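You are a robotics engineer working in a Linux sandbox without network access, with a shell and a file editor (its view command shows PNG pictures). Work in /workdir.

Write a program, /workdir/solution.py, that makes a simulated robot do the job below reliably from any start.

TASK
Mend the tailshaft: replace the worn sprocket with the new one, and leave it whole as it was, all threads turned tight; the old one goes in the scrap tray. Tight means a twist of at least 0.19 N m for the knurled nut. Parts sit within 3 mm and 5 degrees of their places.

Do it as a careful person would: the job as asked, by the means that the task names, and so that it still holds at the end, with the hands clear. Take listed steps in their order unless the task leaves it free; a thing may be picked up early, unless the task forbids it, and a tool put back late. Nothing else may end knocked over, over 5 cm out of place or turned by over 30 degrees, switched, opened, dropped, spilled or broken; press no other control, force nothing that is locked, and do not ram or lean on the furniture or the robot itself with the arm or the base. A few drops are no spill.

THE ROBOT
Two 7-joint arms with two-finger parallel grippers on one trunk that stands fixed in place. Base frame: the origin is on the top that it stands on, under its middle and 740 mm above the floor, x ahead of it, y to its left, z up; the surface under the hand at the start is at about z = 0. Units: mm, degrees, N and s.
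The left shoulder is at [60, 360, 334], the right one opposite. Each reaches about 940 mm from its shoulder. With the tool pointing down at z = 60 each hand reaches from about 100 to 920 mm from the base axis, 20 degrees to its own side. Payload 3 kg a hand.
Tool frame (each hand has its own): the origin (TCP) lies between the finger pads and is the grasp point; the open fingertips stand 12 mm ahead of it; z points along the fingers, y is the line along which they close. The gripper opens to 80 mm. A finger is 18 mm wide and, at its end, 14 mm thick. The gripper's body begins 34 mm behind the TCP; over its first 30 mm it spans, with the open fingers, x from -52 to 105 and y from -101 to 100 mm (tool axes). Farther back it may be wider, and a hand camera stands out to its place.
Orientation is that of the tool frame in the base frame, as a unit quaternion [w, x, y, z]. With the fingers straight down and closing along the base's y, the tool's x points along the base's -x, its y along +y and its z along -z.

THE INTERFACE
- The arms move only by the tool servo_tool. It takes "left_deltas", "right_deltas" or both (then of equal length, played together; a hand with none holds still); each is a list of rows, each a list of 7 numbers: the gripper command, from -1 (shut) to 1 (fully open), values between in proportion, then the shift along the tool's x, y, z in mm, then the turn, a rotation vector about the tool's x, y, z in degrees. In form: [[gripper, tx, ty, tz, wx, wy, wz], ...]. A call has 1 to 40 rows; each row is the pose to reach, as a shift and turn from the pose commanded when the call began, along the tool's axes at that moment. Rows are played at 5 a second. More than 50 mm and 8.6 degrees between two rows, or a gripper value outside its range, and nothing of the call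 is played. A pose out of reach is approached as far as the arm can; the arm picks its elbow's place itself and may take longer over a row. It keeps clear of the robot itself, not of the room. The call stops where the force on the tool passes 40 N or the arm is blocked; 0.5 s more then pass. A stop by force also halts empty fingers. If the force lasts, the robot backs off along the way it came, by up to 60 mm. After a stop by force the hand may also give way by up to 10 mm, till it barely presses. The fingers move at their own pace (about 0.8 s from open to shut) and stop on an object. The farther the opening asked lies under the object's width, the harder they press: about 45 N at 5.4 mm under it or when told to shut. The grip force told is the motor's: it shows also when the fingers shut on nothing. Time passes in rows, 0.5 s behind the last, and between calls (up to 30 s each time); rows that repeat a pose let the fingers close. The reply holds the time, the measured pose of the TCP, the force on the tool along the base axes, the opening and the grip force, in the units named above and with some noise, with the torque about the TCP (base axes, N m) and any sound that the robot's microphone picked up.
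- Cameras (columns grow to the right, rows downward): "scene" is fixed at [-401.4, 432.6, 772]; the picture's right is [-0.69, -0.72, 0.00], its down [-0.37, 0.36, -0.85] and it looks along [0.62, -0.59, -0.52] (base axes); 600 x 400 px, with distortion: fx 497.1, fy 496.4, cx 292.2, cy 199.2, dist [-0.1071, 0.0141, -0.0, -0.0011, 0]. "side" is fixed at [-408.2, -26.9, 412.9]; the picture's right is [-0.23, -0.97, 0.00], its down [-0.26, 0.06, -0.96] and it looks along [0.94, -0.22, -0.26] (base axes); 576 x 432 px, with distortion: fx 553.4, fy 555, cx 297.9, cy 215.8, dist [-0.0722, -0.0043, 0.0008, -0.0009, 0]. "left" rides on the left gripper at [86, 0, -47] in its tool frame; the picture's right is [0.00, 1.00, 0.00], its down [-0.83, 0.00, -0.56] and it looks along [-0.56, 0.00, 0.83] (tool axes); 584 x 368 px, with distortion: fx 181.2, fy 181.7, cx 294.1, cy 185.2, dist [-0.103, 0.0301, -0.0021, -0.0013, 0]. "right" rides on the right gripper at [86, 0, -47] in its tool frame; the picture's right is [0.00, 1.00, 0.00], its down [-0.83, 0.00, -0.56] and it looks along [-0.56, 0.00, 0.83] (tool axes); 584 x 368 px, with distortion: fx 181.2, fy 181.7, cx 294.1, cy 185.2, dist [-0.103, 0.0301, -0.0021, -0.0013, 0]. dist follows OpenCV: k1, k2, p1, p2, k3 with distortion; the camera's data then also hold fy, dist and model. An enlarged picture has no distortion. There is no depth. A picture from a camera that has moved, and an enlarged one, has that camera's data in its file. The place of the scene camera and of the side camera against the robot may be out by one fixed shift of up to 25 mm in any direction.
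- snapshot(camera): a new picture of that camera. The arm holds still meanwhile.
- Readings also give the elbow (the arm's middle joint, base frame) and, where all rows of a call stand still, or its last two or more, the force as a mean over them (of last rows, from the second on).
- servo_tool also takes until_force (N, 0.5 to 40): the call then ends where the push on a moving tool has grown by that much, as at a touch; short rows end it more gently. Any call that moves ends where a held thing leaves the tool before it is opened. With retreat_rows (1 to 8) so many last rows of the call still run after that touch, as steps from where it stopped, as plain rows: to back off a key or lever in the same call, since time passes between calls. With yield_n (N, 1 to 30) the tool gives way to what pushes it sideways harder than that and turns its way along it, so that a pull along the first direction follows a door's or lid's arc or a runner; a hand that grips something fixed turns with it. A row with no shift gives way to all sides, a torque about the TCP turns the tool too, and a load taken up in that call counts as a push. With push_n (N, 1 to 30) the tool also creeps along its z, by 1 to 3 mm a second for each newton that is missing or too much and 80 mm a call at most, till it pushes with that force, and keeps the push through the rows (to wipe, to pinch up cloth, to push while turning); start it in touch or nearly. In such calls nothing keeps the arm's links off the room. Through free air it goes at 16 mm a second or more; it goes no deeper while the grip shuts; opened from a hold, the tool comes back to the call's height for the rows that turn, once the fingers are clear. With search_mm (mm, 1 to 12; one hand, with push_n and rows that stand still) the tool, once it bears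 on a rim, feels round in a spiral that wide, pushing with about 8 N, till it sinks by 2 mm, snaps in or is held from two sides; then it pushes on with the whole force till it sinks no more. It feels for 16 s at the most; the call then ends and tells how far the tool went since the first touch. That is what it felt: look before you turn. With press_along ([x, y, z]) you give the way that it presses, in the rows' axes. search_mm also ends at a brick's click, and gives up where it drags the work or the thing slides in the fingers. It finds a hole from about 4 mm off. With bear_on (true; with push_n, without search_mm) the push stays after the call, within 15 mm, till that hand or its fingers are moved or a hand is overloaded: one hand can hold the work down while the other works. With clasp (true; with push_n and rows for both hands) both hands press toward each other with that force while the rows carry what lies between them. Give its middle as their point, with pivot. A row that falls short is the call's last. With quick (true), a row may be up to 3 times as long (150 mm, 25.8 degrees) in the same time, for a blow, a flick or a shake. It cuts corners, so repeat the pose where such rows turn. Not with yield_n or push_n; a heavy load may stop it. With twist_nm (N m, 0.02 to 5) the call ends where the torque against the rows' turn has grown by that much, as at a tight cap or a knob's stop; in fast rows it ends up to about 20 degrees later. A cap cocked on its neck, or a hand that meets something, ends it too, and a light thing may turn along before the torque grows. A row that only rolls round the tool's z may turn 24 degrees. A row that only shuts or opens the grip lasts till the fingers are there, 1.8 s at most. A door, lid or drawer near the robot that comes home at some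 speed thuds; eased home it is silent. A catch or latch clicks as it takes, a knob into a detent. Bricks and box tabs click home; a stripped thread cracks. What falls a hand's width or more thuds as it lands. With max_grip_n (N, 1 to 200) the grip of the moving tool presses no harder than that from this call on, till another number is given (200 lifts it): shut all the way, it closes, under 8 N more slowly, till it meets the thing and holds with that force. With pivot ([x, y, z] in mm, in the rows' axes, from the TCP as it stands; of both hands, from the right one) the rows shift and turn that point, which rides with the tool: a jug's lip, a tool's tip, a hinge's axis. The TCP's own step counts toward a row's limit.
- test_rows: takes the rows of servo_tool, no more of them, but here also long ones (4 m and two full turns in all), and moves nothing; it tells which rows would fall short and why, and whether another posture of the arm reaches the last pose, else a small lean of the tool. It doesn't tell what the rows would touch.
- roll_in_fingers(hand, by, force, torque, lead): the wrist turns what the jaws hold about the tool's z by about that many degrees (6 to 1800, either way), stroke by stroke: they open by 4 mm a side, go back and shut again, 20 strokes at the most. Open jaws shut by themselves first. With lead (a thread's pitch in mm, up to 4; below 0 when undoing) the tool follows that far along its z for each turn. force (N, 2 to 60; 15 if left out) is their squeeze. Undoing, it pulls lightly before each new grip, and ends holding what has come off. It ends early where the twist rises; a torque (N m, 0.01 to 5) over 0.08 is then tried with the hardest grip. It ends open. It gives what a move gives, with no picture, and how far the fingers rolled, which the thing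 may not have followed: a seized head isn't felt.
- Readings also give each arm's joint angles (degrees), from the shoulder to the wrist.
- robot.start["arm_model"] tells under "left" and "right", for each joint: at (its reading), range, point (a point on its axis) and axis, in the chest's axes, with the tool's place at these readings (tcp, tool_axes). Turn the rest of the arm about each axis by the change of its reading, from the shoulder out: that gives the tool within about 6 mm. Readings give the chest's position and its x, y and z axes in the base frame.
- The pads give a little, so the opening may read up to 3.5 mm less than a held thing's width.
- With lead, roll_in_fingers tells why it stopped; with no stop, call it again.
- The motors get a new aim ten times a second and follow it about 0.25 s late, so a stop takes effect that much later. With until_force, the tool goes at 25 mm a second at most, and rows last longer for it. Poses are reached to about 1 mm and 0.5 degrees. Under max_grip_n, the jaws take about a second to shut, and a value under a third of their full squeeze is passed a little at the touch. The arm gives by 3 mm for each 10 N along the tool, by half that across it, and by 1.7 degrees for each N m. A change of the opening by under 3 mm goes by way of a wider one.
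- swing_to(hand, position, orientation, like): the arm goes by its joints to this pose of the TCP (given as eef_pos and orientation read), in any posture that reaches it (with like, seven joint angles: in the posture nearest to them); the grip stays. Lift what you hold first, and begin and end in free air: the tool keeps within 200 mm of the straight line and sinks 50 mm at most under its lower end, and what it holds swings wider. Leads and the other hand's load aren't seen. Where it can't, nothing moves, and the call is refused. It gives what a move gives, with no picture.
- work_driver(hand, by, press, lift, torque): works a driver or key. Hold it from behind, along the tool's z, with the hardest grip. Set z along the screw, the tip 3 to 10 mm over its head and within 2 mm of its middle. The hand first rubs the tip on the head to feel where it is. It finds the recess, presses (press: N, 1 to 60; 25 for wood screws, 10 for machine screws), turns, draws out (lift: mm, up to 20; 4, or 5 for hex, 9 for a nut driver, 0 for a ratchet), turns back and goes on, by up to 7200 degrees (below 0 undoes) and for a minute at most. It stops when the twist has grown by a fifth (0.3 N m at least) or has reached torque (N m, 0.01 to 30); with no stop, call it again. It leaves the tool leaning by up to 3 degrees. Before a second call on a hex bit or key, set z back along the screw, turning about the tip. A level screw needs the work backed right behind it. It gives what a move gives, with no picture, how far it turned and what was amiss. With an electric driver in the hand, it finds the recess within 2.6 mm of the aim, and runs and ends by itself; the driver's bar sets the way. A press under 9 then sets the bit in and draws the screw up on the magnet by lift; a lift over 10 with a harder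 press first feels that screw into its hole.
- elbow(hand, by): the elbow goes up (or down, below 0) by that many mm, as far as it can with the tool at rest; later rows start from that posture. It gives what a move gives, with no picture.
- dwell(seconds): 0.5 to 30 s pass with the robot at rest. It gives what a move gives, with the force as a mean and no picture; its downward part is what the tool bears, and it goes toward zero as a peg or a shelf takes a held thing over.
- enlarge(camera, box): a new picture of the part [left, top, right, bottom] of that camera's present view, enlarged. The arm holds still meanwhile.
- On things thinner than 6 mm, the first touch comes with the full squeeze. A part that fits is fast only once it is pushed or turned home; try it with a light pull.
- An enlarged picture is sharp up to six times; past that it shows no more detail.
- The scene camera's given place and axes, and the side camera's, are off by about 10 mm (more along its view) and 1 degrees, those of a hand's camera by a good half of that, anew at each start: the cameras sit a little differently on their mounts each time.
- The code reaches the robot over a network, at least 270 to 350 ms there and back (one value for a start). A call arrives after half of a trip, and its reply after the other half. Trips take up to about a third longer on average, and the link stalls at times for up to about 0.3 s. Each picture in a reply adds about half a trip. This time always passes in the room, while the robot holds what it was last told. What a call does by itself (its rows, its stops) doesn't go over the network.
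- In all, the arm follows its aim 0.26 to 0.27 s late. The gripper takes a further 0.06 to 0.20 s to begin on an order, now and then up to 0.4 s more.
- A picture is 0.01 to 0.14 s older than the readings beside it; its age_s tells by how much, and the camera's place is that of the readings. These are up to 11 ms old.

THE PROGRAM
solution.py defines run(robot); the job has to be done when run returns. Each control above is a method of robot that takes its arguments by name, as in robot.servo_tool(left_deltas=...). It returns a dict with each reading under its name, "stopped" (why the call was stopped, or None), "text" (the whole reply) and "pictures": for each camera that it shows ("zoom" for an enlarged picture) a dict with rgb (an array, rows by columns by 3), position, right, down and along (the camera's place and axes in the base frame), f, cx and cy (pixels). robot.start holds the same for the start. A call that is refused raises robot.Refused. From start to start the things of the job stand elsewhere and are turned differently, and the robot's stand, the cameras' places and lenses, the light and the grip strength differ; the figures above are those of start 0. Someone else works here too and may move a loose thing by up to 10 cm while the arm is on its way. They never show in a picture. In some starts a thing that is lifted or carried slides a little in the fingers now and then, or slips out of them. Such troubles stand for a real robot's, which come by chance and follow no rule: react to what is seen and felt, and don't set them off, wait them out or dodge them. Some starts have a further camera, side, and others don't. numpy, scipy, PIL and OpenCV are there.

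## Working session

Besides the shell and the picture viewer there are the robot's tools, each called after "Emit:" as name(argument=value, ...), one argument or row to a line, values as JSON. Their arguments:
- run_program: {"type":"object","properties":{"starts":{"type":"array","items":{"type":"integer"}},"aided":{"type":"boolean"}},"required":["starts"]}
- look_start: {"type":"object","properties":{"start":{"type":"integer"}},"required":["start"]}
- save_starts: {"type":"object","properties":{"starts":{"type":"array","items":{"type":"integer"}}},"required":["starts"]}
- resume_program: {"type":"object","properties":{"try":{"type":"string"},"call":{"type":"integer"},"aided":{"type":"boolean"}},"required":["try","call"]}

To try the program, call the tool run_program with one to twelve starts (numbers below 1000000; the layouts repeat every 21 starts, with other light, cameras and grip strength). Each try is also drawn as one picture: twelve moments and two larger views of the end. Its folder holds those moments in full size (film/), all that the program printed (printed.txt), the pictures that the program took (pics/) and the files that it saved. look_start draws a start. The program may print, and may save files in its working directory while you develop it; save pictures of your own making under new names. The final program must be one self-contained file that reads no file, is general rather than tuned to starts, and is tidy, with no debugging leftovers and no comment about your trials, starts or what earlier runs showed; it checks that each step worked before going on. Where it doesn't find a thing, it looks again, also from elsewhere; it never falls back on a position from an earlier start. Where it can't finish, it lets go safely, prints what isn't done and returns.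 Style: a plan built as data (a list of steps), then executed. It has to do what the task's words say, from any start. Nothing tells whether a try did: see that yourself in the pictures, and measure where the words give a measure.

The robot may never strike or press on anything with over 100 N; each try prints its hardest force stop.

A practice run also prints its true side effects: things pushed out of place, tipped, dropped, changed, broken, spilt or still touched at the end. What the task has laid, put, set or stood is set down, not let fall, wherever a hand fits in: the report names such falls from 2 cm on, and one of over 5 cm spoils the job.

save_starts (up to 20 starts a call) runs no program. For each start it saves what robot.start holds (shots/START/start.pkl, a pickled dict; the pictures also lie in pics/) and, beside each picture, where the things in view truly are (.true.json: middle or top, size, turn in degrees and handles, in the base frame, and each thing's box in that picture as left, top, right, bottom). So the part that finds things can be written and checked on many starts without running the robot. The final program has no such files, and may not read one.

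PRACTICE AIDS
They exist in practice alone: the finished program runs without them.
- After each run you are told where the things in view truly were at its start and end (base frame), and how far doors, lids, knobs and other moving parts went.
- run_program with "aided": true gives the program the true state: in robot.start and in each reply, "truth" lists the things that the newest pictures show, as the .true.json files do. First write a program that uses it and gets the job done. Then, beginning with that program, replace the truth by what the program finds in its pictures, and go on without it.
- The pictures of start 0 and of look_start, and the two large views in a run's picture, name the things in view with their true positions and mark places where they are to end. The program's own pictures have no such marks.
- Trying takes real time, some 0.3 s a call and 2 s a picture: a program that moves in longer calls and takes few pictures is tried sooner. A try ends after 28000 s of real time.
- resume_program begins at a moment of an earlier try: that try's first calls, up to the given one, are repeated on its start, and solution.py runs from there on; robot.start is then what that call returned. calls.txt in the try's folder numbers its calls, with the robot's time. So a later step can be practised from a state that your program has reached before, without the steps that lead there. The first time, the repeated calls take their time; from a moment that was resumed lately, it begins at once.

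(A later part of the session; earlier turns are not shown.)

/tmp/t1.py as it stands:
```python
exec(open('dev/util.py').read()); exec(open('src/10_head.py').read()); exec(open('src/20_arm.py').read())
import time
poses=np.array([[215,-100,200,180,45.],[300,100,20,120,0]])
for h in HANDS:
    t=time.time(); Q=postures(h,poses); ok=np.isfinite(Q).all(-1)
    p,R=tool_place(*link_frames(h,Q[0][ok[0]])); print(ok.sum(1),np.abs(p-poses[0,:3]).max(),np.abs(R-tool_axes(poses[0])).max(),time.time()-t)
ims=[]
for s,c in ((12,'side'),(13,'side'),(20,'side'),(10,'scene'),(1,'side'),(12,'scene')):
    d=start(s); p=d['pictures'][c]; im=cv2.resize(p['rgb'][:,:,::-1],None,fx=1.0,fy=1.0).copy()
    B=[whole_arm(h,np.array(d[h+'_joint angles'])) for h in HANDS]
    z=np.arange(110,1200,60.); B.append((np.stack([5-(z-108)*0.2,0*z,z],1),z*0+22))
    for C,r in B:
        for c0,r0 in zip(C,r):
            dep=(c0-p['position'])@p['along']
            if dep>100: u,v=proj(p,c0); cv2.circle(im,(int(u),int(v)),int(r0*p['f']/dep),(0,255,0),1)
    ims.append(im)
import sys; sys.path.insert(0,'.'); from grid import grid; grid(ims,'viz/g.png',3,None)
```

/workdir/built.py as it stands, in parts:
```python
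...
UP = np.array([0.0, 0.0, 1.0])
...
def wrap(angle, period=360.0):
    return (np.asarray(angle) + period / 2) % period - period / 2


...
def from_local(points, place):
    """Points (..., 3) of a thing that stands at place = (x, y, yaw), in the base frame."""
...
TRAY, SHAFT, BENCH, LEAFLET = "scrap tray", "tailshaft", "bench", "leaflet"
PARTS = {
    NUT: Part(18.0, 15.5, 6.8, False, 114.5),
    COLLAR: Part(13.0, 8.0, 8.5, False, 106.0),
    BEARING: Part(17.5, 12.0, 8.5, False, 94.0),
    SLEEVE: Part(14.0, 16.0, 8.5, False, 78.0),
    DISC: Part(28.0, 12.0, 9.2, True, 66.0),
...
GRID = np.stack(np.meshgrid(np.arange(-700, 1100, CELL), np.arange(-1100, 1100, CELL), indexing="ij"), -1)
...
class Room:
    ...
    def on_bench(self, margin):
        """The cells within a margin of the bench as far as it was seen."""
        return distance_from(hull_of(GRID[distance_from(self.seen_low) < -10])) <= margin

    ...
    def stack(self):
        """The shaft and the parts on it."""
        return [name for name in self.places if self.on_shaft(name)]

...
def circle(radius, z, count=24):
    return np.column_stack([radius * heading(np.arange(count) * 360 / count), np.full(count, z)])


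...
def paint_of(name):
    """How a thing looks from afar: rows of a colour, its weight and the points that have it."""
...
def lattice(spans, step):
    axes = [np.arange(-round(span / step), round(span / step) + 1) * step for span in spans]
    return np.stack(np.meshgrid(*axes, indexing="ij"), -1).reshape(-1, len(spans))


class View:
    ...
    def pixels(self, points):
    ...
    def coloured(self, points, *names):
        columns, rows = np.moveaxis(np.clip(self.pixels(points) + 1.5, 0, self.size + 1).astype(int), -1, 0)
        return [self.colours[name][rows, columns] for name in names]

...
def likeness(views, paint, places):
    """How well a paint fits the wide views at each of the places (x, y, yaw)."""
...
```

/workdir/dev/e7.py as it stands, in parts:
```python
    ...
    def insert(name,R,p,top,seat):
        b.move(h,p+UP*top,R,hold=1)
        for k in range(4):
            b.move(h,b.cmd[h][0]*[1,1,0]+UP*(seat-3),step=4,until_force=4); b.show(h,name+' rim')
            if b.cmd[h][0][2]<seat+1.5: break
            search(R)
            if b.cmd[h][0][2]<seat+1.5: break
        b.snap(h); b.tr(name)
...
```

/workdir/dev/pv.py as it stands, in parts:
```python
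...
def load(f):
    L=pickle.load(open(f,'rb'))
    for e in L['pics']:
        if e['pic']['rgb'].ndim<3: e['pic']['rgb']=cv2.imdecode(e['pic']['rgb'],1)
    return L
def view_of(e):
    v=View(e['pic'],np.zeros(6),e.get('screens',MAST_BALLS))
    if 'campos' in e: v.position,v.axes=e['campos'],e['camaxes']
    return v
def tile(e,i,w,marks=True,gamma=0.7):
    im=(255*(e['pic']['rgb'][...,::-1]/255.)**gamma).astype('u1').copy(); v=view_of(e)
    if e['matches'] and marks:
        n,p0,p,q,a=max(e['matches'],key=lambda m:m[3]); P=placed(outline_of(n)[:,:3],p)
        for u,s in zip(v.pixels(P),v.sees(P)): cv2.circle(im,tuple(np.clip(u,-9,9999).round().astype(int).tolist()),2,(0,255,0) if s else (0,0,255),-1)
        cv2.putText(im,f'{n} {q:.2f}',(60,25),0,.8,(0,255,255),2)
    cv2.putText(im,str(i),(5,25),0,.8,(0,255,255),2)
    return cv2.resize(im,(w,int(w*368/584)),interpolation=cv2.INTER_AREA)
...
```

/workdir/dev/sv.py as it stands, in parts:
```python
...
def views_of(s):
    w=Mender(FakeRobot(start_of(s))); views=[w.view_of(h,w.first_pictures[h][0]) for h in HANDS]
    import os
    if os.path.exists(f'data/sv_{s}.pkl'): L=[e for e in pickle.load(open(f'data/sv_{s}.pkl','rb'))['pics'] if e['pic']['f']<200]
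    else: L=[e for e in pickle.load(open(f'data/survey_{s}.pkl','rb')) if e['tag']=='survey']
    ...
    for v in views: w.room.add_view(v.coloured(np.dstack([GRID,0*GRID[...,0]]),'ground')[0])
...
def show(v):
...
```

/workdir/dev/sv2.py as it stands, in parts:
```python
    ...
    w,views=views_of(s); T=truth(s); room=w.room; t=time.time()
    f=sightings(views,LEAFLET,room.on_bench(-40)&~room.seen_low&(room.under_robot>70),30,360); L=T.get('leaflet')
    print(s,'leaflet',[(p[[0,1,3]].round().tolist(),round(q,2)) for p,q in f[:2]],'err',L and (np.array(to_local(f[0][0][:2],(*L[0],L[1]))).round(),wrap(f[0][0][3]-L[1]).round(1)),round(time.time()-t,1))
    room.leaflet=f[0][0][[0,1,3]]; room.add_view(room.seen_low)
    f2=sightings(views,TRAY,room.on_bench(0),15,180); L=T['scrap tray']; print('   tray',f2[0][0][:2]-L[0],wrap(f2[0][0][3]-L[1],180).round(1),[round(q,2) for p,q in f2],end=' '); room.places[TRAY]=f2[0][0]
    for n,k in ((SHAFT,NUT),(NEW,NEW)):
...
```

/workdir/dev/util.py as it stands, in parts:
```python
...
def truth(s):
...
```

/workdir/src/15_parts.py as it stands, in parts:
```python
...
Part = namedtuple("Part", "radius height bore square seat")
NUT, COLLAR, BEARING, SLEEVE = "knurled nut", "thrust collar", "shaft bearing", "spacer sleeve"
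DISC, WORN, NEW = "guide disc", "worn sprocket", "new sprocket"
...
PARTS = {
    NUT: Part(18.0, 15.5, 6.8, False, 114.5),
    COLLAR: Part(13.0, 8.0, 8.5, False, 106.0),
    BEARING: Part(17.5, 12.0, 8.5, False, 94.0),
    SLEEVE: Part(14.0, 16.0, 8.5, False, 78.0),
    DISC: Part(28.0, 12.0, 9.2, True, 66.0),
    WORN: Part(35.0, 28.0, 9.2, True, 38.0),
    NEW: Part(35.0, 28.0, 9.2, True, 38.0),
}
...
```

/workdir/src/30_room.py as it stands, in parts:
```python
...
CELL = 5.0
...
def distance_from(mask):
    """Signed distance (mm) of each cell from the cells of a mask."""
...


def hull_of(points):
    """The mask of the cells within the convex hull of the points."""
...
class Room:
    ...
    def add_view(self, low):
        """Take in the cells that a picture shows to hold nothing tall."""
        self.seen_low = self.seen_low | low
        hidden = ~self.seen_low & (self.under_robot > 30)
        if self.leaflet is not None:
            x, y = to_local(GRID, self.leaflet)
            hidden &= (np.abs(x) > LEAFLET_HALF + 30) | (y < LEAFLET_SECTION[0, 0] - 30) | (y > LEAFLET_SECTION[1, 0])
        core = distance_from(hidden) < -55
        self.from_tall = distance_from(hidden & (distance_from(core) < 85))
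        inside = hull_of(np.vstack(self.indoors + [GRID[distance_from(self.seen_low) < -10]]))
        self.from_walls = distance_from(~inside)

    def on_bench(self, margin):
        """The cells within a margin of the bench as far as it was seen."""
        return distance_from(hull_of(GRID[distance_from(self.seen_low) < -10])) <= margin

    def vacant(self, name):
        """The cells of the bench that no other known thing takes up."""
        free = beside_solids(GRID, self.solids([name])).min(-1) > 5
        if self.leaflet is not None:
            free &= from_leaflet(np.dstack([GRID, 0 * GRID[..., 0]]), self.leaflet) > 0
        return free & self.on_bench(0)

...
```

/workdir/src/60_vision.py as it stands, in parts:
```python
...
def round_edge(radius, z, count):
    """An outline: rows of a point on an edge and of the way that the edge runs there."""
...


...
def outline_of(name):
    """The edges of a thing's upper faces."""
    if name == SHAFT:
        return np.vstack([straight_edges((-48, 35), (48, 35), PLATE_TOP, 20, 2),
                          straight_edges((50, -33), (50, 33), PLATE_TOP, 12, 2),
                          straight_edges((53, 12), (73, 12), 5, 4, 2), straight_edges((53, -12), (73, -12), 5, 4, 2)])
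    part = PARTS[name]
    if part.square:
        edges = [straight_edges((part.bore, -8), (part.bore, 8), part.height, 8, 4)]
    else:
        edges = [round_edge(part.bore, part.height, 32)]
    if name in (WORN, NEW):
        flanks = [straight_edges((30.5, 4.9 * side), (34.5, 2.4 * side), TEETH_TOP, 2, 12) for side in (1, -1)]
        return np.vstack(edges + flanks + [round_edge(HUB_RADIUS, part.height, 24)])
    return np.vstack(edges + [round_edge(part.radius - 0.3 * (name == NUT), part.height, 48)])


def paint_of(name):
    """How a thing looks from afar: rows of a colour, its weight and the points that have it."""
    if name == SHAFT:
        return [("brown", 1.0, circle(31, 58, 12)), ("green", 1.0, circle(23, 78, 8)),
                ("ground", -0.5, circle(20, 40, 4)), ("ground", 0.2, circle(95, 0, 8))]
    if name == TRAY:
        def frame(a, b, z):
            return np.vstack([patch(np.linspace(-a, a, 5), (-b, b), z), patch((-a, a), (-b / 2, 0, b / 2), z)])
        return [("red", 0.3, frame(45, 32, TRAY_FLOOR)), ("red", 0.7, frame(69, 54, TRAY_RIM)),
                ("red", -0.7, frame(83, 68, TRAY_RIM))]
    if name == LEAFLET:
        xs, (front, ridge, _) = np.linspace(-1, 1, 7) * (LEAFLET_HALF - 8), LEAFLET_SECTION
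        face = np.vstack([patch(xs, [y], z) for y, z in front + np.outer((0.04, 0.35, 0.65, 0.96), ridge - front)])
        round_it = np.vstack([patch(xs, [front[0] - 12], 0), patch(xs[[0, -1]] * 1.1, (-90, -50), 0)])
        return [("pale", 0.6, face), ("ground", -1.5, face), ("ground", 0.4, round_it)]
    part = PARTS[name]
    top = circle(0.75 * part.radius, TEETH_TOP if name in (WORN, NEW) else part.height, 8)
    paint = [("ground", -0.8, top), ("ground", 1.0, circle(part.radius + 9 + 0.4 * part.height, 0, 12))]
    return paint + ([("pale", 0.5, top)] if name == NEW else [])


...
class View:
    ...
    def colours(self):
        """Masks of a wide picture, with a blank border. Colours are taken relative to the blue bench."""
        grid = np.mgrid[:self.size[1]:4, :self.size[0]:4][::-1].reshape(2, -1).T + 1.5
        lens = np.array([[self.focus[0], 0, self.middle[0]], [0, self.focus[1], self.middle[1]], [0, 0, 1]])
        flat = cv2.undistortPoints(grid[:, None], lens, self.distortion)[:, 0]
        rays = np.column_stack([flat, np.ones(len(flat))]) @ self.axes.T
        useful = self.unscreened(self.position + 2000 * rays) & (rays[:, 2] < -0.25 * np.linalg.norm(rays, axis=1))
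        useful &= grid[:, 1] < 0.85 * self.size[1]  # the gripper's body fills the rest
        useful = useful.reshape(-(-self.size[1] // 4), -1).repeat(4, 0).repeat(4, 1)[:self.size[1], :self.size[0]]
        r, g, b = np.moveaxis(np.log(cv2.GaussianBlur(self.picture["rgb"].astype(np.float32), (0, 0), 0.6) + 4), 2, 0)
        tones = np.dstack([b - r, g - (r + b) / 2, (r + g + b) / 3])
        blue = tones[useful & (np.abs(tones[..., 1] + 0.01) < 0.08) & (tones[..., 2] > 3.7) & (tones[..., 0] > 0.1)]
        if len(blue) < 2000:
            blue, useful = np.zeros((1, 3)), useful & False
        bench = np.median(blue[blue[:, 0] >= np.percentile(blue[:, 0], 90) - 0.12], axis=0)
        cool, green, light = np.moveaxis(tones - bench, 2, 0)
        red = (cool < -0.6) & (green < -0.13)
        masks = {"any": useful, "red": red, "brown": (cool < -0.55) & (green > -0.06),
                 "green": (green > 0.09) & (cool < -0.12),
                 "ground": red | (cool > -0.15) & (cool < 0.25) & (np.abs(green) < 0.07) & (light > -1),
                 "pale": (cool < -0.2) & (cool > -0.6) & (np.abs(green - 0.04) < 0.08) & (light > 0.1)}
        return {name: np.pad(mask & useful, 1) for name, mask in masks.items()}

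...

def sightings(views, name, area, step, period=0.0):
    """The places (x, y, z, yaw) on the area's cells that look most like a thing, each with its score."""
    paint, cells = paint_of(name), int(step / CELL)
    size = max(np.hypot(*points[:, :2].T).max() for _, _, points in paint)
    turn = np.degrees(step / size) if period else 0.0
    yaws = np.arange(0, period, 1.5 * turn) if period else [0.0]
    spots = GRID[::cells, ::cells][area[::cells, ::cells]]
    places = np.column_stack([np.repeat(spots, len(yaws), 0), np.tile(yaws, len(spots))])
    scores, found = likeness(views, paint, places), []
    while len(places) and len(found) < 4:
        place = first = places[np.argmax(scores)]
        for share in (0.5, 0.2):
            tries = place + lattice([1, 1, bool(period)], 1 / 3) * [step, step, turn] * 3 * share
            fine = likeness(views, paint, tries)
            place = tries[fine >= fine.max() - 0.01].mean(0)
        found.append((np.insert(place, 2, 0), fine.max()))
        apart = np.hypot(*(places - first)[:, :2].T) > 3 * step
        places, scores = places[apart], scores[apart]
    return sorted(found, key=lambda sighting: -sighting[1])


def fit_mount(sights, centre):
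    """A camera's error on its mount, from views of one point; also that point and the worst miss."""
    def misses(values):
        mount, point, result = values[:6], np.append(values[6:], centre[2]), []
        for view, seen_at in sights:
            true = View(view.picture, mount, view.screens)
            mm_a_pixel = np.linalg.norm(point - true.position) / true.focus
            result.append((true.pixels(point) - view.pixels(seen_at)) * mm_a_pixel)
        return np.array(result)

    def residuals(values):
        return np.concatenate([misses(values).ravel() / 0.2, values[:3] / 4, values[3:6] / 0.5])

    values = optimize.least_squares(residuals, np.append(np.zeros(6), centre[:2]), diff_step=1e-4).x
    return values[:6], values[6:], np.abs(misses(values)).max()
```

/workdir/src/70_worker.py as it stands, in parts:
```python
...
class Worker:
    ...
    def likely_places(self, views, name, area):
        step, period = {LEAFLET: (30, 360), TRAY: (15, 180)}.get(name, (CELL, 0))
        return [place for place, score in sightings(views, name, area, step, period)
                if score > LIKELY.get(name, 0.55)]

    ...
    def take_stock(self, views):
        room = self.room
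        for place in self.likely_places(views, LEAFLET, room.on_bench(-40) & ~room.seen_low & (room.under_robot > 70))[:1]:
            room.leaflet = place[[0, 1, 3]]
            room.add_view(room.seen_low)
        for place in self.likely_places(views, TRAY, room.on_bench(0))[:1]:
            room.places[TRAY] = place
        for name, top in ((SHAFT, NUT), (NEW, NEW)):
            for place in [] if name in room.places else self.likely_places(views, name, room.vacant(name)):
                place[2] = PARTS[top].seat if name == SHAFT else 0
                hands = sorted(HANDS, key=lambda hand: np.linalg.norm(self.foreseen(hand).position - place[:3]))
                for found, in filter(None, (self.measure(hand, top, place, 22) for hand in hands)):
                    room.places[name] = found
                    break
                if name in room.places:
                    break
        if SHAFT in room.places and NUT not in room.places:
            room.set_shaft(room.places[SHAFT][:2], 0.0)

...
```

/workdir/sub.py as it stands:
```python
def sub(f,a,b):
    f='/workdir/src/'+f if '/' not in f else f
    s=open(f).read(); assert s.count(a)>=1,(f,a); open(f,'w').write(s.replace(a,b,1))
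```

View /workdir/viz/a.png

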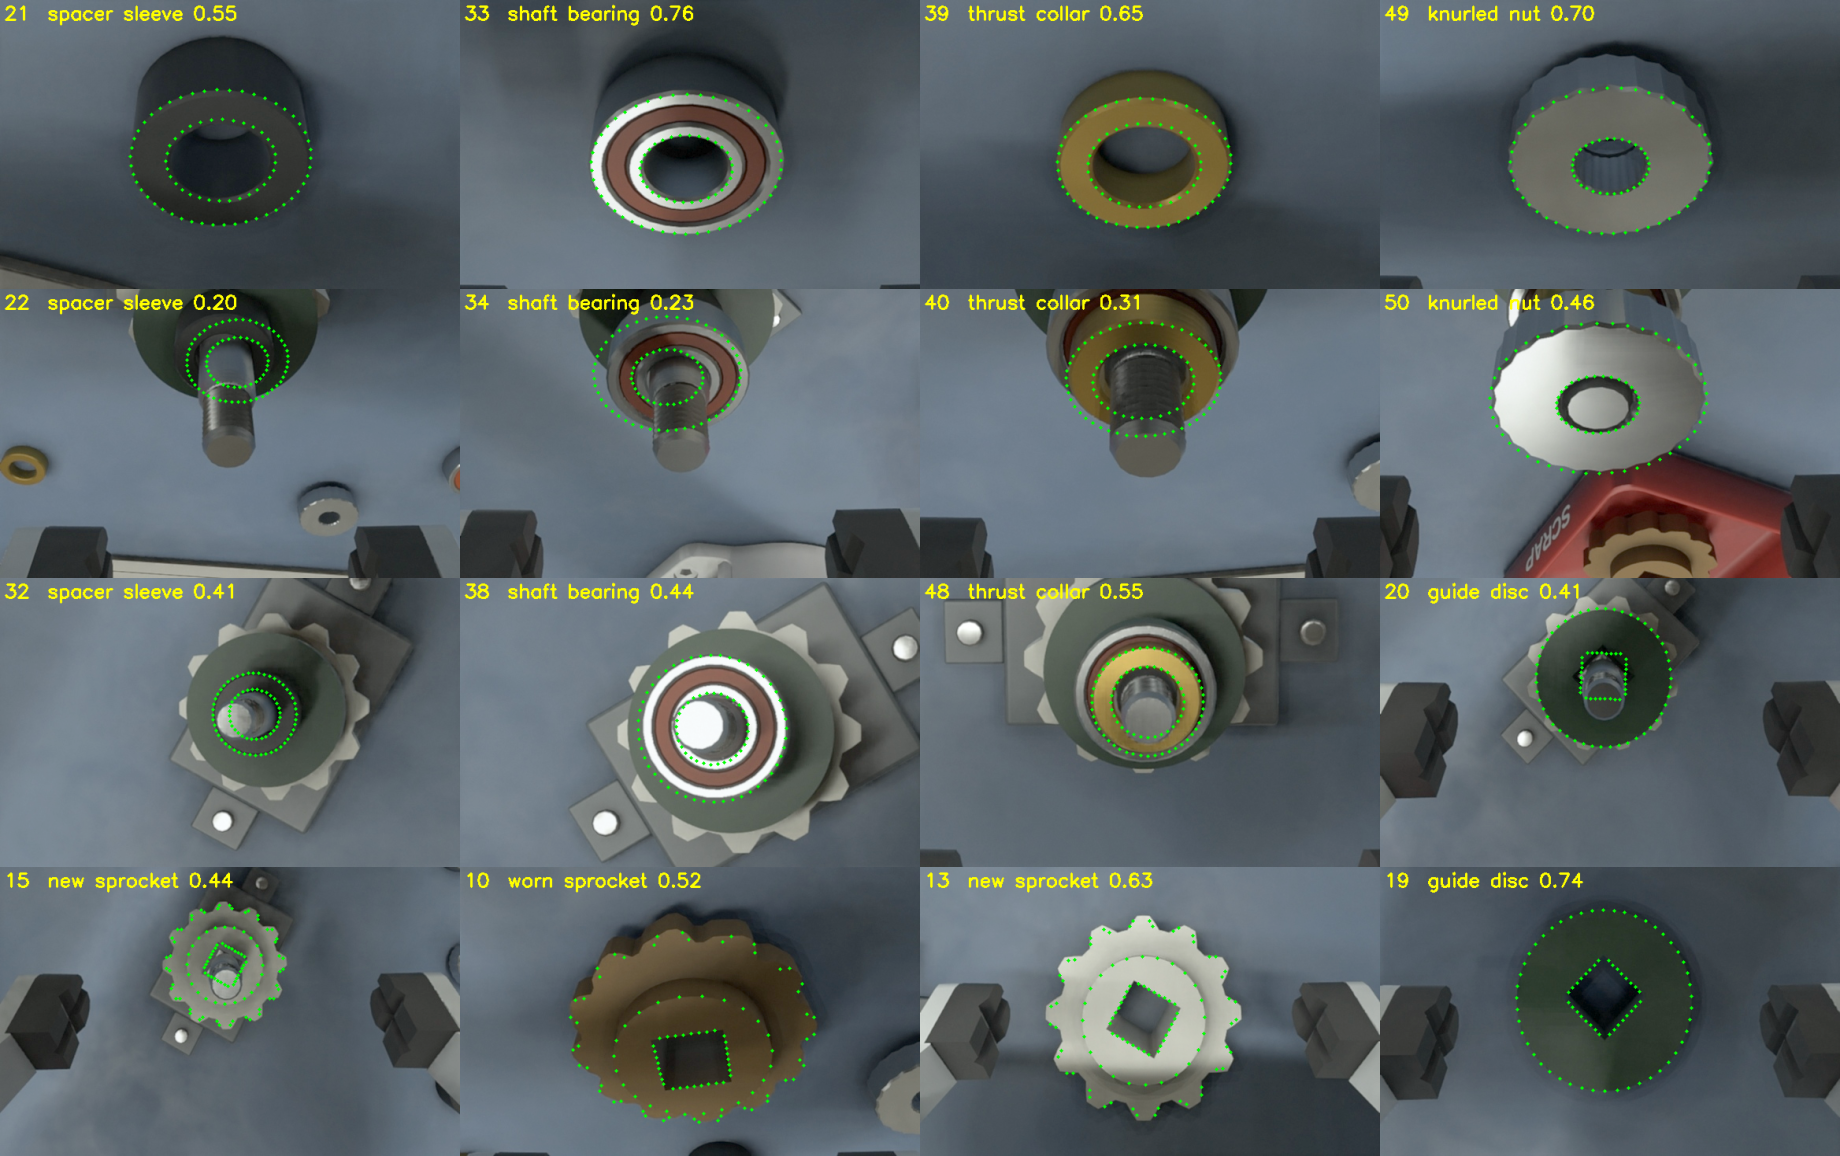

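```bash
cd /workdir; cat > dev/rad.py <<'EOF'
import sys; sys.argv=sys.argv[:1]
exec(open('/workdir/dev/pv.py').read())
L=load('data/full_17.pkl')
for i in (21,33,39,49,19,13,14,10,38,48,32,50):
    e=L['pics'][i]; v=view_of(e); n,p0,p,q,a=max(e['matches'],key=lambda m:m[3]); h=PARTS[n].height
    line=p[:3]+h*UP-v.position; c=p[:3]+h*UP+line*(p0[2]-p[2])/line[2]
    rs=np.arange(4,PARTS[n].radius+2.5,0.1); im=np.log(e['pic']['rgb'].astype('f4')+12)
    P=np.stack([circle(r,0,90)+c for r in rs]); u=v.pixels(P).astype('f4'); s=cv2.remap(im,u,None,cv2.INTER_LINEAR)
    g=np.linalg.norm(ndimage.gaussian_filter1d(s,1.5,axis=0,order=1),axis=2); g=np.sqrt(g).mean(1)**2*100
    pk=[(round(float(rs[k]),1),round(float(g[k]),1)) for k in range(2,len(rs)-2) if g[k]==g[max(0,k-4):k+5].max() and g[k]>0.25*g.max()]
    print(i,n,'dz',(p-p0)[2].round(1),pk)
EOF
python3 dev/rad.py; python3 - <<'EOF'
import json
for t in json.load(open('/workdir/shots/5/pics/000_left.true.json')) if False else []: print(t)
EOF
ls shots/5 shots/5/pics; python3 -c "
import json,glob
for f in glob.glob('/workdir/shots/5/pics/*scene.true.json'):
    d=json.load(open(f)); d=d if isinstance(d,list) else d.get('things',d)
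    for t in d: print({k:v for k,v in t.items() if k in('name','centre','size')})
"
```

```text
21 spacer sleeve dz -2.1 [(7.5, 9.0), (13.6, 10.7)]
33 shaft bearing dz -3.9 [(8.0, 42.9), (10.0, 41.6), (10.7, 15.0), (14.0, 14.9), (14.8, 39.5), (16.8, 21.1)]
39 thrust collar dz -2.3 [(7.5, 15.4), (12.7, 18.0)]
49 knurled nut dz -2.8 [(6.7, 13.4), (17.1, 8.4)]
19 guide disc dz -1.3 [(4.5, 2.4), (6.3, 2.5), (7.4, 3.0), (9.5, 4.7), (27.7, 5.5)]
13 new sprocket dz 0.0 [(9.4, 7.7), (20.8, 10.3)]
14 new sprocket dz 0.2 [(9.4, 8.6), (20.8, 6.9), (31.9, 2.3)]
10 worn sprocket dz 0.0 [(4.6, 1.4), (7.0, 1.6), (7.5, 1.6), (9.4, 5.3), (20.7, 4.0), (22.8, 1.5), (25.1, 1.8), (25.7, 1.7)]
38 shaft bearing dz 0.0 [(8.5, 14.9), (10.4, 19.9), (14.4, 20.2), (16.5, 7.7), (17.3, 10.4)]
48 thrust collar dz 0.0 [(6.4, 8.4), (8.5, 12.8), (12.7, 16.2), (14.6, 9.4)]
32 spacer sleeve dz 0.0 [(7.6, 8.8), (8.3, 7.8), (13.2, 10.0), (13.9, 9.2)]
50 knurled nut dz 0.0 [(5.6, 13.4), (6.7, 44.6), (16.9, 17.5)]
shots/5:
pics
start.pkl

shots/5/pics:
000_left.json
000_left.png
000_left.true.json
000_right.json
000_right.png
000_right.true.json
000_scene.json
000_scene.png
000_scene.true.json
000_side.json
000_side.png
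000_side.true.json
{'name': 'guide disc', 'centre': [215.0, -100.0, 32.0], 'size': [56.0, 56.0, 12.0]}
{'name': 'new sprocket', 'centre': [200.0, 51.0, 14.0], 'size': [70.0, 70.0, 28.0]}
{'name': 'guide disc', 'centre': [215.0, -100.0, 72.0], 'size': [56.0, 56.0, 12.0]}
{'name': 'spacer sleeve', 'centre': [215.0, -100.0, 86.0], 'size': [28.0, 28.0, 16.0]}
{'name': 'shaft bearing', 'centre': [215.0, -100.0, 100.0], 'size': [35.0, 35.0, 12.0]}
{'name': 'thrust collar', 'centre': [215.0, -100.0, 110.0], 'size': [26.0, 26.0, 8.0]}
{'name': 'knurled nut', 'centre': [215.0, -100.0, 122.0], 'size': [36.0, 36.0, 15.0]}
{'name': 'worn sprocket', 'centre': [215.0, -100.0, 52.0], 'size': [70.0, 70.0, 28.0]}
{'name': 'scrap tray', 'size': [140.0, 110.0]}
{'name': 'leaflet', 'centre': [548.0, -15.0, 133.0], 'size': [420.0, 193.0, 265.0]}
{'name': 'scrap tray', 'centre': [276.0, -343.0, 15.0], 'size': [150.0, 120.0, 30.0]}
```

```bash
cd /workdir; cat > dev/sv3.py <<'EOF'
exec(open("/workdir/dev/sv.py").read().rsplit("if __name__",1)[0])
tiles=[]
for s in (0,1,2,3,5,7,8,9,11,13,15,18):
    w,views=views_of(s); T=truth(s); room=w.room; L=T.get('leaflet')
    if not L: print(s,'no truth'); continue
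    P=np.array([*L[0],L[1]])+lattice([1,1,1],1/4)*[16,16,3]; sc=likeness(views,paint_of(LEAFLET),P); b=P[sc.argmax()]
    parts=[]
    for c,wt,pts in paint_of(LEAFLET):
        sp=from_local(pts,b[None]); h,n=sum(np.sum(v.coloured(sp,c,'any'),-1) for v in views); parts.append((int(h[0]),int(n[0]),len(pts)))
    cell=tuple(np.round((b[:2]-GRID[0,0])/5).astype(int))
    print(s,len(views),L,'best near truth',b,sc.max().round(2),parts,'area',room.on_bench(-40)[cell],~room.seen_low[cell],room.under_robot[cell].round())
    if s in (1,2,9): tiles.append(np.hstack([show(v) for v in views[:4]]))
cv2.imwrite('viz/a.png',cv2.resize(np.vstack(tiles),None,fx=.8,fy=.8,interpolation=cv2.INTER_AREA))
EOF
python3 dev/sv3.py
```

```text
0 4 (array([507.,  10.]), -62.0) best near truth [507.   18.  -60.5] 0.76 [(47, 58, 28), (0, 58, 28), (29, 36, 11)] area True True 429.0
1 4 (array([555.,  98.]), -73.0) best near truth [563.  94. -73.] 0.74 [(53, 67, 28), (1, 67, 28), (31, 38, 11)] area True True 481.0
2 4 (array([446., -17.]), -25.0) best near truth [438.   -9.  -25.8] 0.8 [(53, 63, 28), (0, 63, 28), (26, 30, 11)] area True True 364.0
3 4 (array([ 504., -107.]), -41.0) best near truth [504.  -99.  -39.5] 0.78 [(52, 62, 28), (0, 62, 28), (26, 32, 11)] area True True 425.0
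5 4 (array([548., -15.]), -92.0) best near truth [544.  -11.  -90.5] 0.68 [(52, 72, 28), (2, 72, 28), (32, 39, 11)] area True True 469.0
7 4 (array([605.,  53.]), -79.0) best near truth [601.   57.  -79.8] 0.79 [(56, 69, 28), (1, 69, 28), (36, 39, 11)] area True True 525.0
8 4 (array([ 546., -100.]), -97.0) best near truth [ 546.  -104.   -97.8] 0.83 [(64, 70, 28), (1, 70, 28), (34, 39, 11)] area True True 458.0
9 no truth
11 no truth
13 no truth
15 4 (array([476., -26.]), -27.0) best near truth [476.  -22.  -26.2] 0.81 [(46, 54, 28), (0, 54, 28), (27, 31, 11)] area True True 399.0
18 4 (array([585., -21.]), -99.0) best near truth [589.  -25.  -98.2] 0.71 [(45, 62, 28), (3, 62, 28), (34, 35, 11)] area True True 514.0
```

View /workdir/viz/a.png

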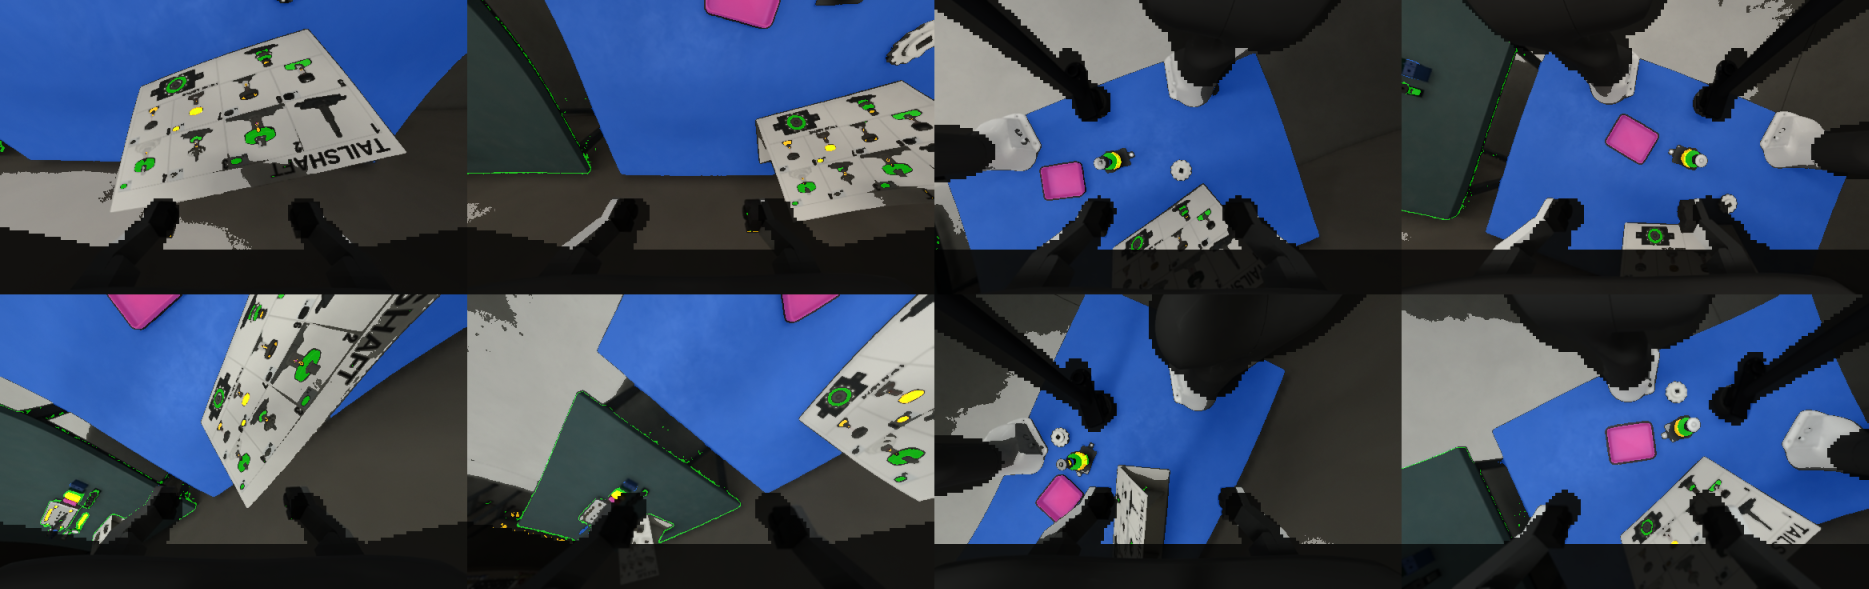

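```bash
cd /workdir; cat > /tmp/e1.py <<'EOF'
import sys; sys.path.insert(0,'/workdir')
from sub import sub
sub('15_parts.py','''    NUT: Part(18.0, 15.5, 6.8, False, 114.5),
    COLLAR: Part(13.0, 8.0, 8.5, False, 106.0),
    BEARING: Part(17.5, 12.0, 8.5, False, 94.0),
    SLEEVE: Part(14.0, 16.0, 8.5, False, 78.0),
    DISC: Part(28.0, 12.0, 9.2, True, 66.0),
    WORN: Part(35.0, 28.0, 9.2, True, 38.0),
    NEW: Part(35.0, 28.0, 9.2, True, 38.0),''','''    NUT: Part(17.6, 15.3, 6.7, False, 114.5),
    COLLAR: Part(13.0, 8.0, 7.7, False, 106.0),
    BEARING: Part(17.5, 12.0, 8.1, False, 94.0),
    SLEEVE: Part(14.0, 16.0, 7.7, False, 78.0),
    DISC: Part(28.0, 12.0, 9.3, True, 66.0),
    WORN: Part(35.0, 28.0, 9.3, True, 38.0),
    NEW: Part(35.0, 28.0, 9.3, True, 38.0),''')
sub('60_vision.py','''    return np.vstack(edges + [round_edge(part.radius - 0.3 * (name == NUT), part.height, 48)])''',
'''    seal = [round_edge(radius, part.height, 24) for radius in (10.1, 14.7) if name == BEARING]
    return np.vstack(edges + seal + [round_edge(part.radius - 0.4, part.height, 48)])''')
sub('60_vision.py','''    paint = [("ground", -0.8, top), ("ground", 1.0, circle(part.radius + 9 + 0.4 * part.height, 0, 12))]
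    return paint + ([("pale", 0.5, top)] if name == NEW else [])''',
'''    ring = circle(part.radius + 9 + 0.4 * part.height, 0, 12)
    own = {NEW: "pale", WORN: "brown", COLLAR: "brown"}.get(name, "thing")
    return [(own, 0.3, top), ("thing", 0.7, top), ("thing", -1.0, ring)]''')
sub('60_vision.py','''        return {name: np.pad(mask & useful, 1) for name, mask in masks.items()}''',
'''        masks["thing"] = ~masks["ground"]
        return {name: np.pad(mask & useful, 1) for name, mask in masks.items()}''')
s=open('/workdir/src/60_vision.py').read()
a=s.index('def sightings('); b=s.index('def fit_mount(')
s=s[:a]+'''def peaks(places, scores, count, apart, turn):
    """The indices of the best places, leaving out those near a better one."""
    order, chosen = np.argsort(-scores), []
    while len(order) and len(chosen) < count:
        chosen.append(order[0])
        dx, dy, dyaw = (places[order] - places[order[0]]).T
        order = order[(np.hypot(dx, dy) > apart) | (np.abs(wrap(dyaw)) > turn)]
    return chosen


def sightings(views, name, area, step, period=0.0):
    """The places (x, y, z, yaw) on the area's cells that look most like a thing, each with its score."""
    paint, cells = paint_of(name), int(step / CELL)
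    size = max(np.hypot(*points[:, :2].T).max() for _, _, points in paint)
    turn = np.degrees(step / size) if period else 0.0
    yaws = np.arange(0, period, 1.5 * turn) if period else [0.0]
    spots = GRID[::cells, ::cells][area[::cells, ::cells]]
    if not len(spots):
        return []
    places = np.column_stack([np.repeat(spots, len(yaws), 0), np.tile(yaws, len(spots))])
    places = places[peaks(places, likeness(views, paint, places), 40, 2.2 * step, 2 * turn)]
    for share in (1.0, 0.4):
        tries = places[:, None] + lattice([1, 1, bool(period)], 0.5) * [step, step, turn] * share
        scores = likeness(views, paint, tries.reshape(-1, 3)).reshape(len(places), -1)
        best = scores >= scores.max(1, keepdims=True) - 0.01
        places, scores = (tries * best[..., None]).sum(1) / best.sum(1, keepdims=True), scores.max(1)
    return [(np.insert(places[i], 2, 0), scores[i]) for i in peaks(places, scores, 5, 0.7 * size, 180)]


'''+s[b:]
open('/workdir/src/60_vision.py','w').write(s)
sub('30_room.py','''        inside = hull_of(np.vstack(self.indoors + [GRID[distance_from(self.seen_low) < -10]]))
        self.from_walls = distance_from(~inside)

    def on_bench(self, margin):
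        """The cells within a margin of the bench as far as it was seen."""
        return distance_from(hull_of(GRID[distance_from(self.seen_low) < -10])) <= margin
''','''        patches, _ = ndimage.label(distance_from(self.seen_low) < -10)
        bench = GRID[(patches > 0) & (np.bincount(patches.ravel())[patches] > (120 / CELL) ** 2)]
        self.off_bench = distance_from(hull_of(bench))
        self.from_walls = distance_from(~hull_of(np.vstack(self.indoors + [bench])))
''')
sub('30_room.py','return free & self.on_bench(0)','return free & (self.off_bench < 0)')
sub('70_worker.py','''        for place in self.likely_places(views, LEAFLET, room.on_bench(-40) & ~room.seen_low & (room.under_robot > 70))[:1]:''',
'''        hidden = (room.off_bench < -40) & ~room.seen_low & (room.under_robot > 70)
        for place in self.likely_places(views, LEAFLET, hidden)[:1]:''')
sub('70_worker.py','TRAY, room.on_bench(0))','TRAY, room.off_bench < 0)')
sub('70_worker.py','{LEAFLET: (30, 360)','{LEAFLET: (20, 360)')
EOF
python3 /tmp/e1.py; ./build.sh; sed -i 's/room.on_bench(-40)/(room.off_bench<-40)/; s/room.on_bench(0)/room.off_bench<0/; s/,30,360)/,20,360)/; s/f2\[::3\]/f2[:2]/' dev/sv2.py; python3 dev/sv2.py 2>&1 | sed 's/np.float64//g'
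```

```text
1601 built.py
0 leaflet [([506.0, 15.0, 299.0], (0.77)), ([690.0, -63.0, 225.0], (0.47))] err (array([-5.,  2.]), (0.7)) 0.4
   tray [-0.5  7.5] -1.0 [(0.81)] tailshaft [([-6, 16], 0.77), ([340, 316], 0.66)] new sprocket [([1, 4], 0.83), ([-67, -92], 0.47)] 
1 leaflet [([564.0, 92.0, 287.0], (0.71)), ([646.0, 254.0, 203.0], (0.53))] err (array([8., 7.]), (-0.2)) 0.4
   tray [ 8.  -9.5] -0.2 [(0.8)] tailshaft [([7, -9], 1.08), ([552, 89], 0.47)] new sprocket [([6, -15], 0.94), ([-307, 354], 0.51)] 
2 leaflet [([442.0, -10.0, 335.0], (0.81)), ([602.0, 42.0, 62.0], (0.58))] err (array([-7.,  5.]), (-0.4)) 0.4
   tray [-4.5  1. ] -3.7 [(0.74)] tailshaft [([-3, 3], 1.18), ([338, -4], 0.6)] new sprocket [([-8, 7], 0.93), ([-387, 477], 0.58)] 
3 leaflet [([503.0, -99.0, 320.0], (0.82)), ([684.0, -210.0, 331.0], (0.43))] err (array([-6.,  5.]), (1.3)) 0.3
   tray [4.5 8.5] -1.1 [(0.88)] tailshaft [([2, 6], 1.13), ([610, 185], 0.53)] new sprocket [([7, 4], 0.93), ([83, -194], 0.56)] 
5 leaflet [([546.0, -9.0, 269.0], (0.67)), ([670.0, 105.0, 183.0], (0.54))] err (array([-6., -2.]), (0.7)) 0.4
   tray [-2.5 10.2] 0.1 [(0.88)] tailshaft [([-6, 7], 1.09), ([511, 126], 0.59)] new sprocket [([-7, 14], 0.9), ([12, -116], 0.49)] 
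7 leaflet [([604.0, 56.0, 282.0], (0.79))] err (array([-3., -0.]), (0.5)) 0.3
   tray [-2.5  5.5] 0.4 [(0.91)] tailshaft [([-2, -1], 1.04), ([320, -162], 0.43)] new sprocket [([-6, 4], 0.93), ([-111, 354], 0.65)] 
8 leaflet [([546.0, -98.0, 263.0], (0.84)), ([684.0, 16.0, 181.0], (0.66))] err (array([-2., -0.]), (-0.1)) 0.4
   tray [1.5 7. ] -0.5 [(0.89)] tailshaft [([1, 4], 1.21), ([422, -138], 0.45)] new sprocket [([0, 1], 0.93), ([-92, 590], 0.48)] 
9 leaflet [([-155.0, 122.0, 48.0], (0.76)), ([-269.0, -12.0, 182.0], (0.56))] err None 0.3
   tray [2. 6.] -0.1 [(0.78)] tailshaft [([2, 1], 1.23), ([-149, 114], 0.55)] new sprocket [([6, 3], 0.93), ([-50, 718], 0.71)] 
11 leaflet [([523.0, 55.0, 229.0], (0.81)), ([668.0, 162.0, 216.0], (0.46))] err None 0.3
   tray [ 6.5 -2. ] 0.5 [(0.85), (0.41)] tailshaft [([-1, -1], 0.98), ([-453, -452], 0.34)] new sprocket [([5, -2], 0.9), ([-95, -152], 0.52)] 
13 leaflet [([-144.0, 106.0, 43.0], (0.77)), ([-140.0, 282.0, 127.0], (0.65))] err None 0.2
   tray [1.  3.5] 1.0 [(0.88)] tailshaft [([2, 2], 1.29), ([-260, -18], 0.69)] new sprocket [([8, 1], 0.93), ([60, 770], 0.64)] 
15 leaflet [([468.0, -18.0, 334.0], (0.78)), ([716.0, -80.0, 151.0], (0.52))] err (array([-11.,   3.]), (0.6)) 0.3
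   tray [-5.5  7.5] 2.9 [(0.79)] tailshaft [([-7, 17], 0.75), ([356, 242], 0.32)] new sprocket [([-9, 12], 0.93), ([-40, -86], 0.54)] 
18 leaflet [([590.0, -22.0, 262.0], (0.68)), ([690.0, -158.0, 334.0], (0.54))] err (array([0., 5.]), (0.9)) 0.3
   tray [ 3.5 -1. ] -0.3 [(0.83)] tailshaft [([-4, -5], 0.98), ([486, -300], 0.52)] new sprocket [([1, -5], 0.93), ([103, 51], 0.53)] 
```

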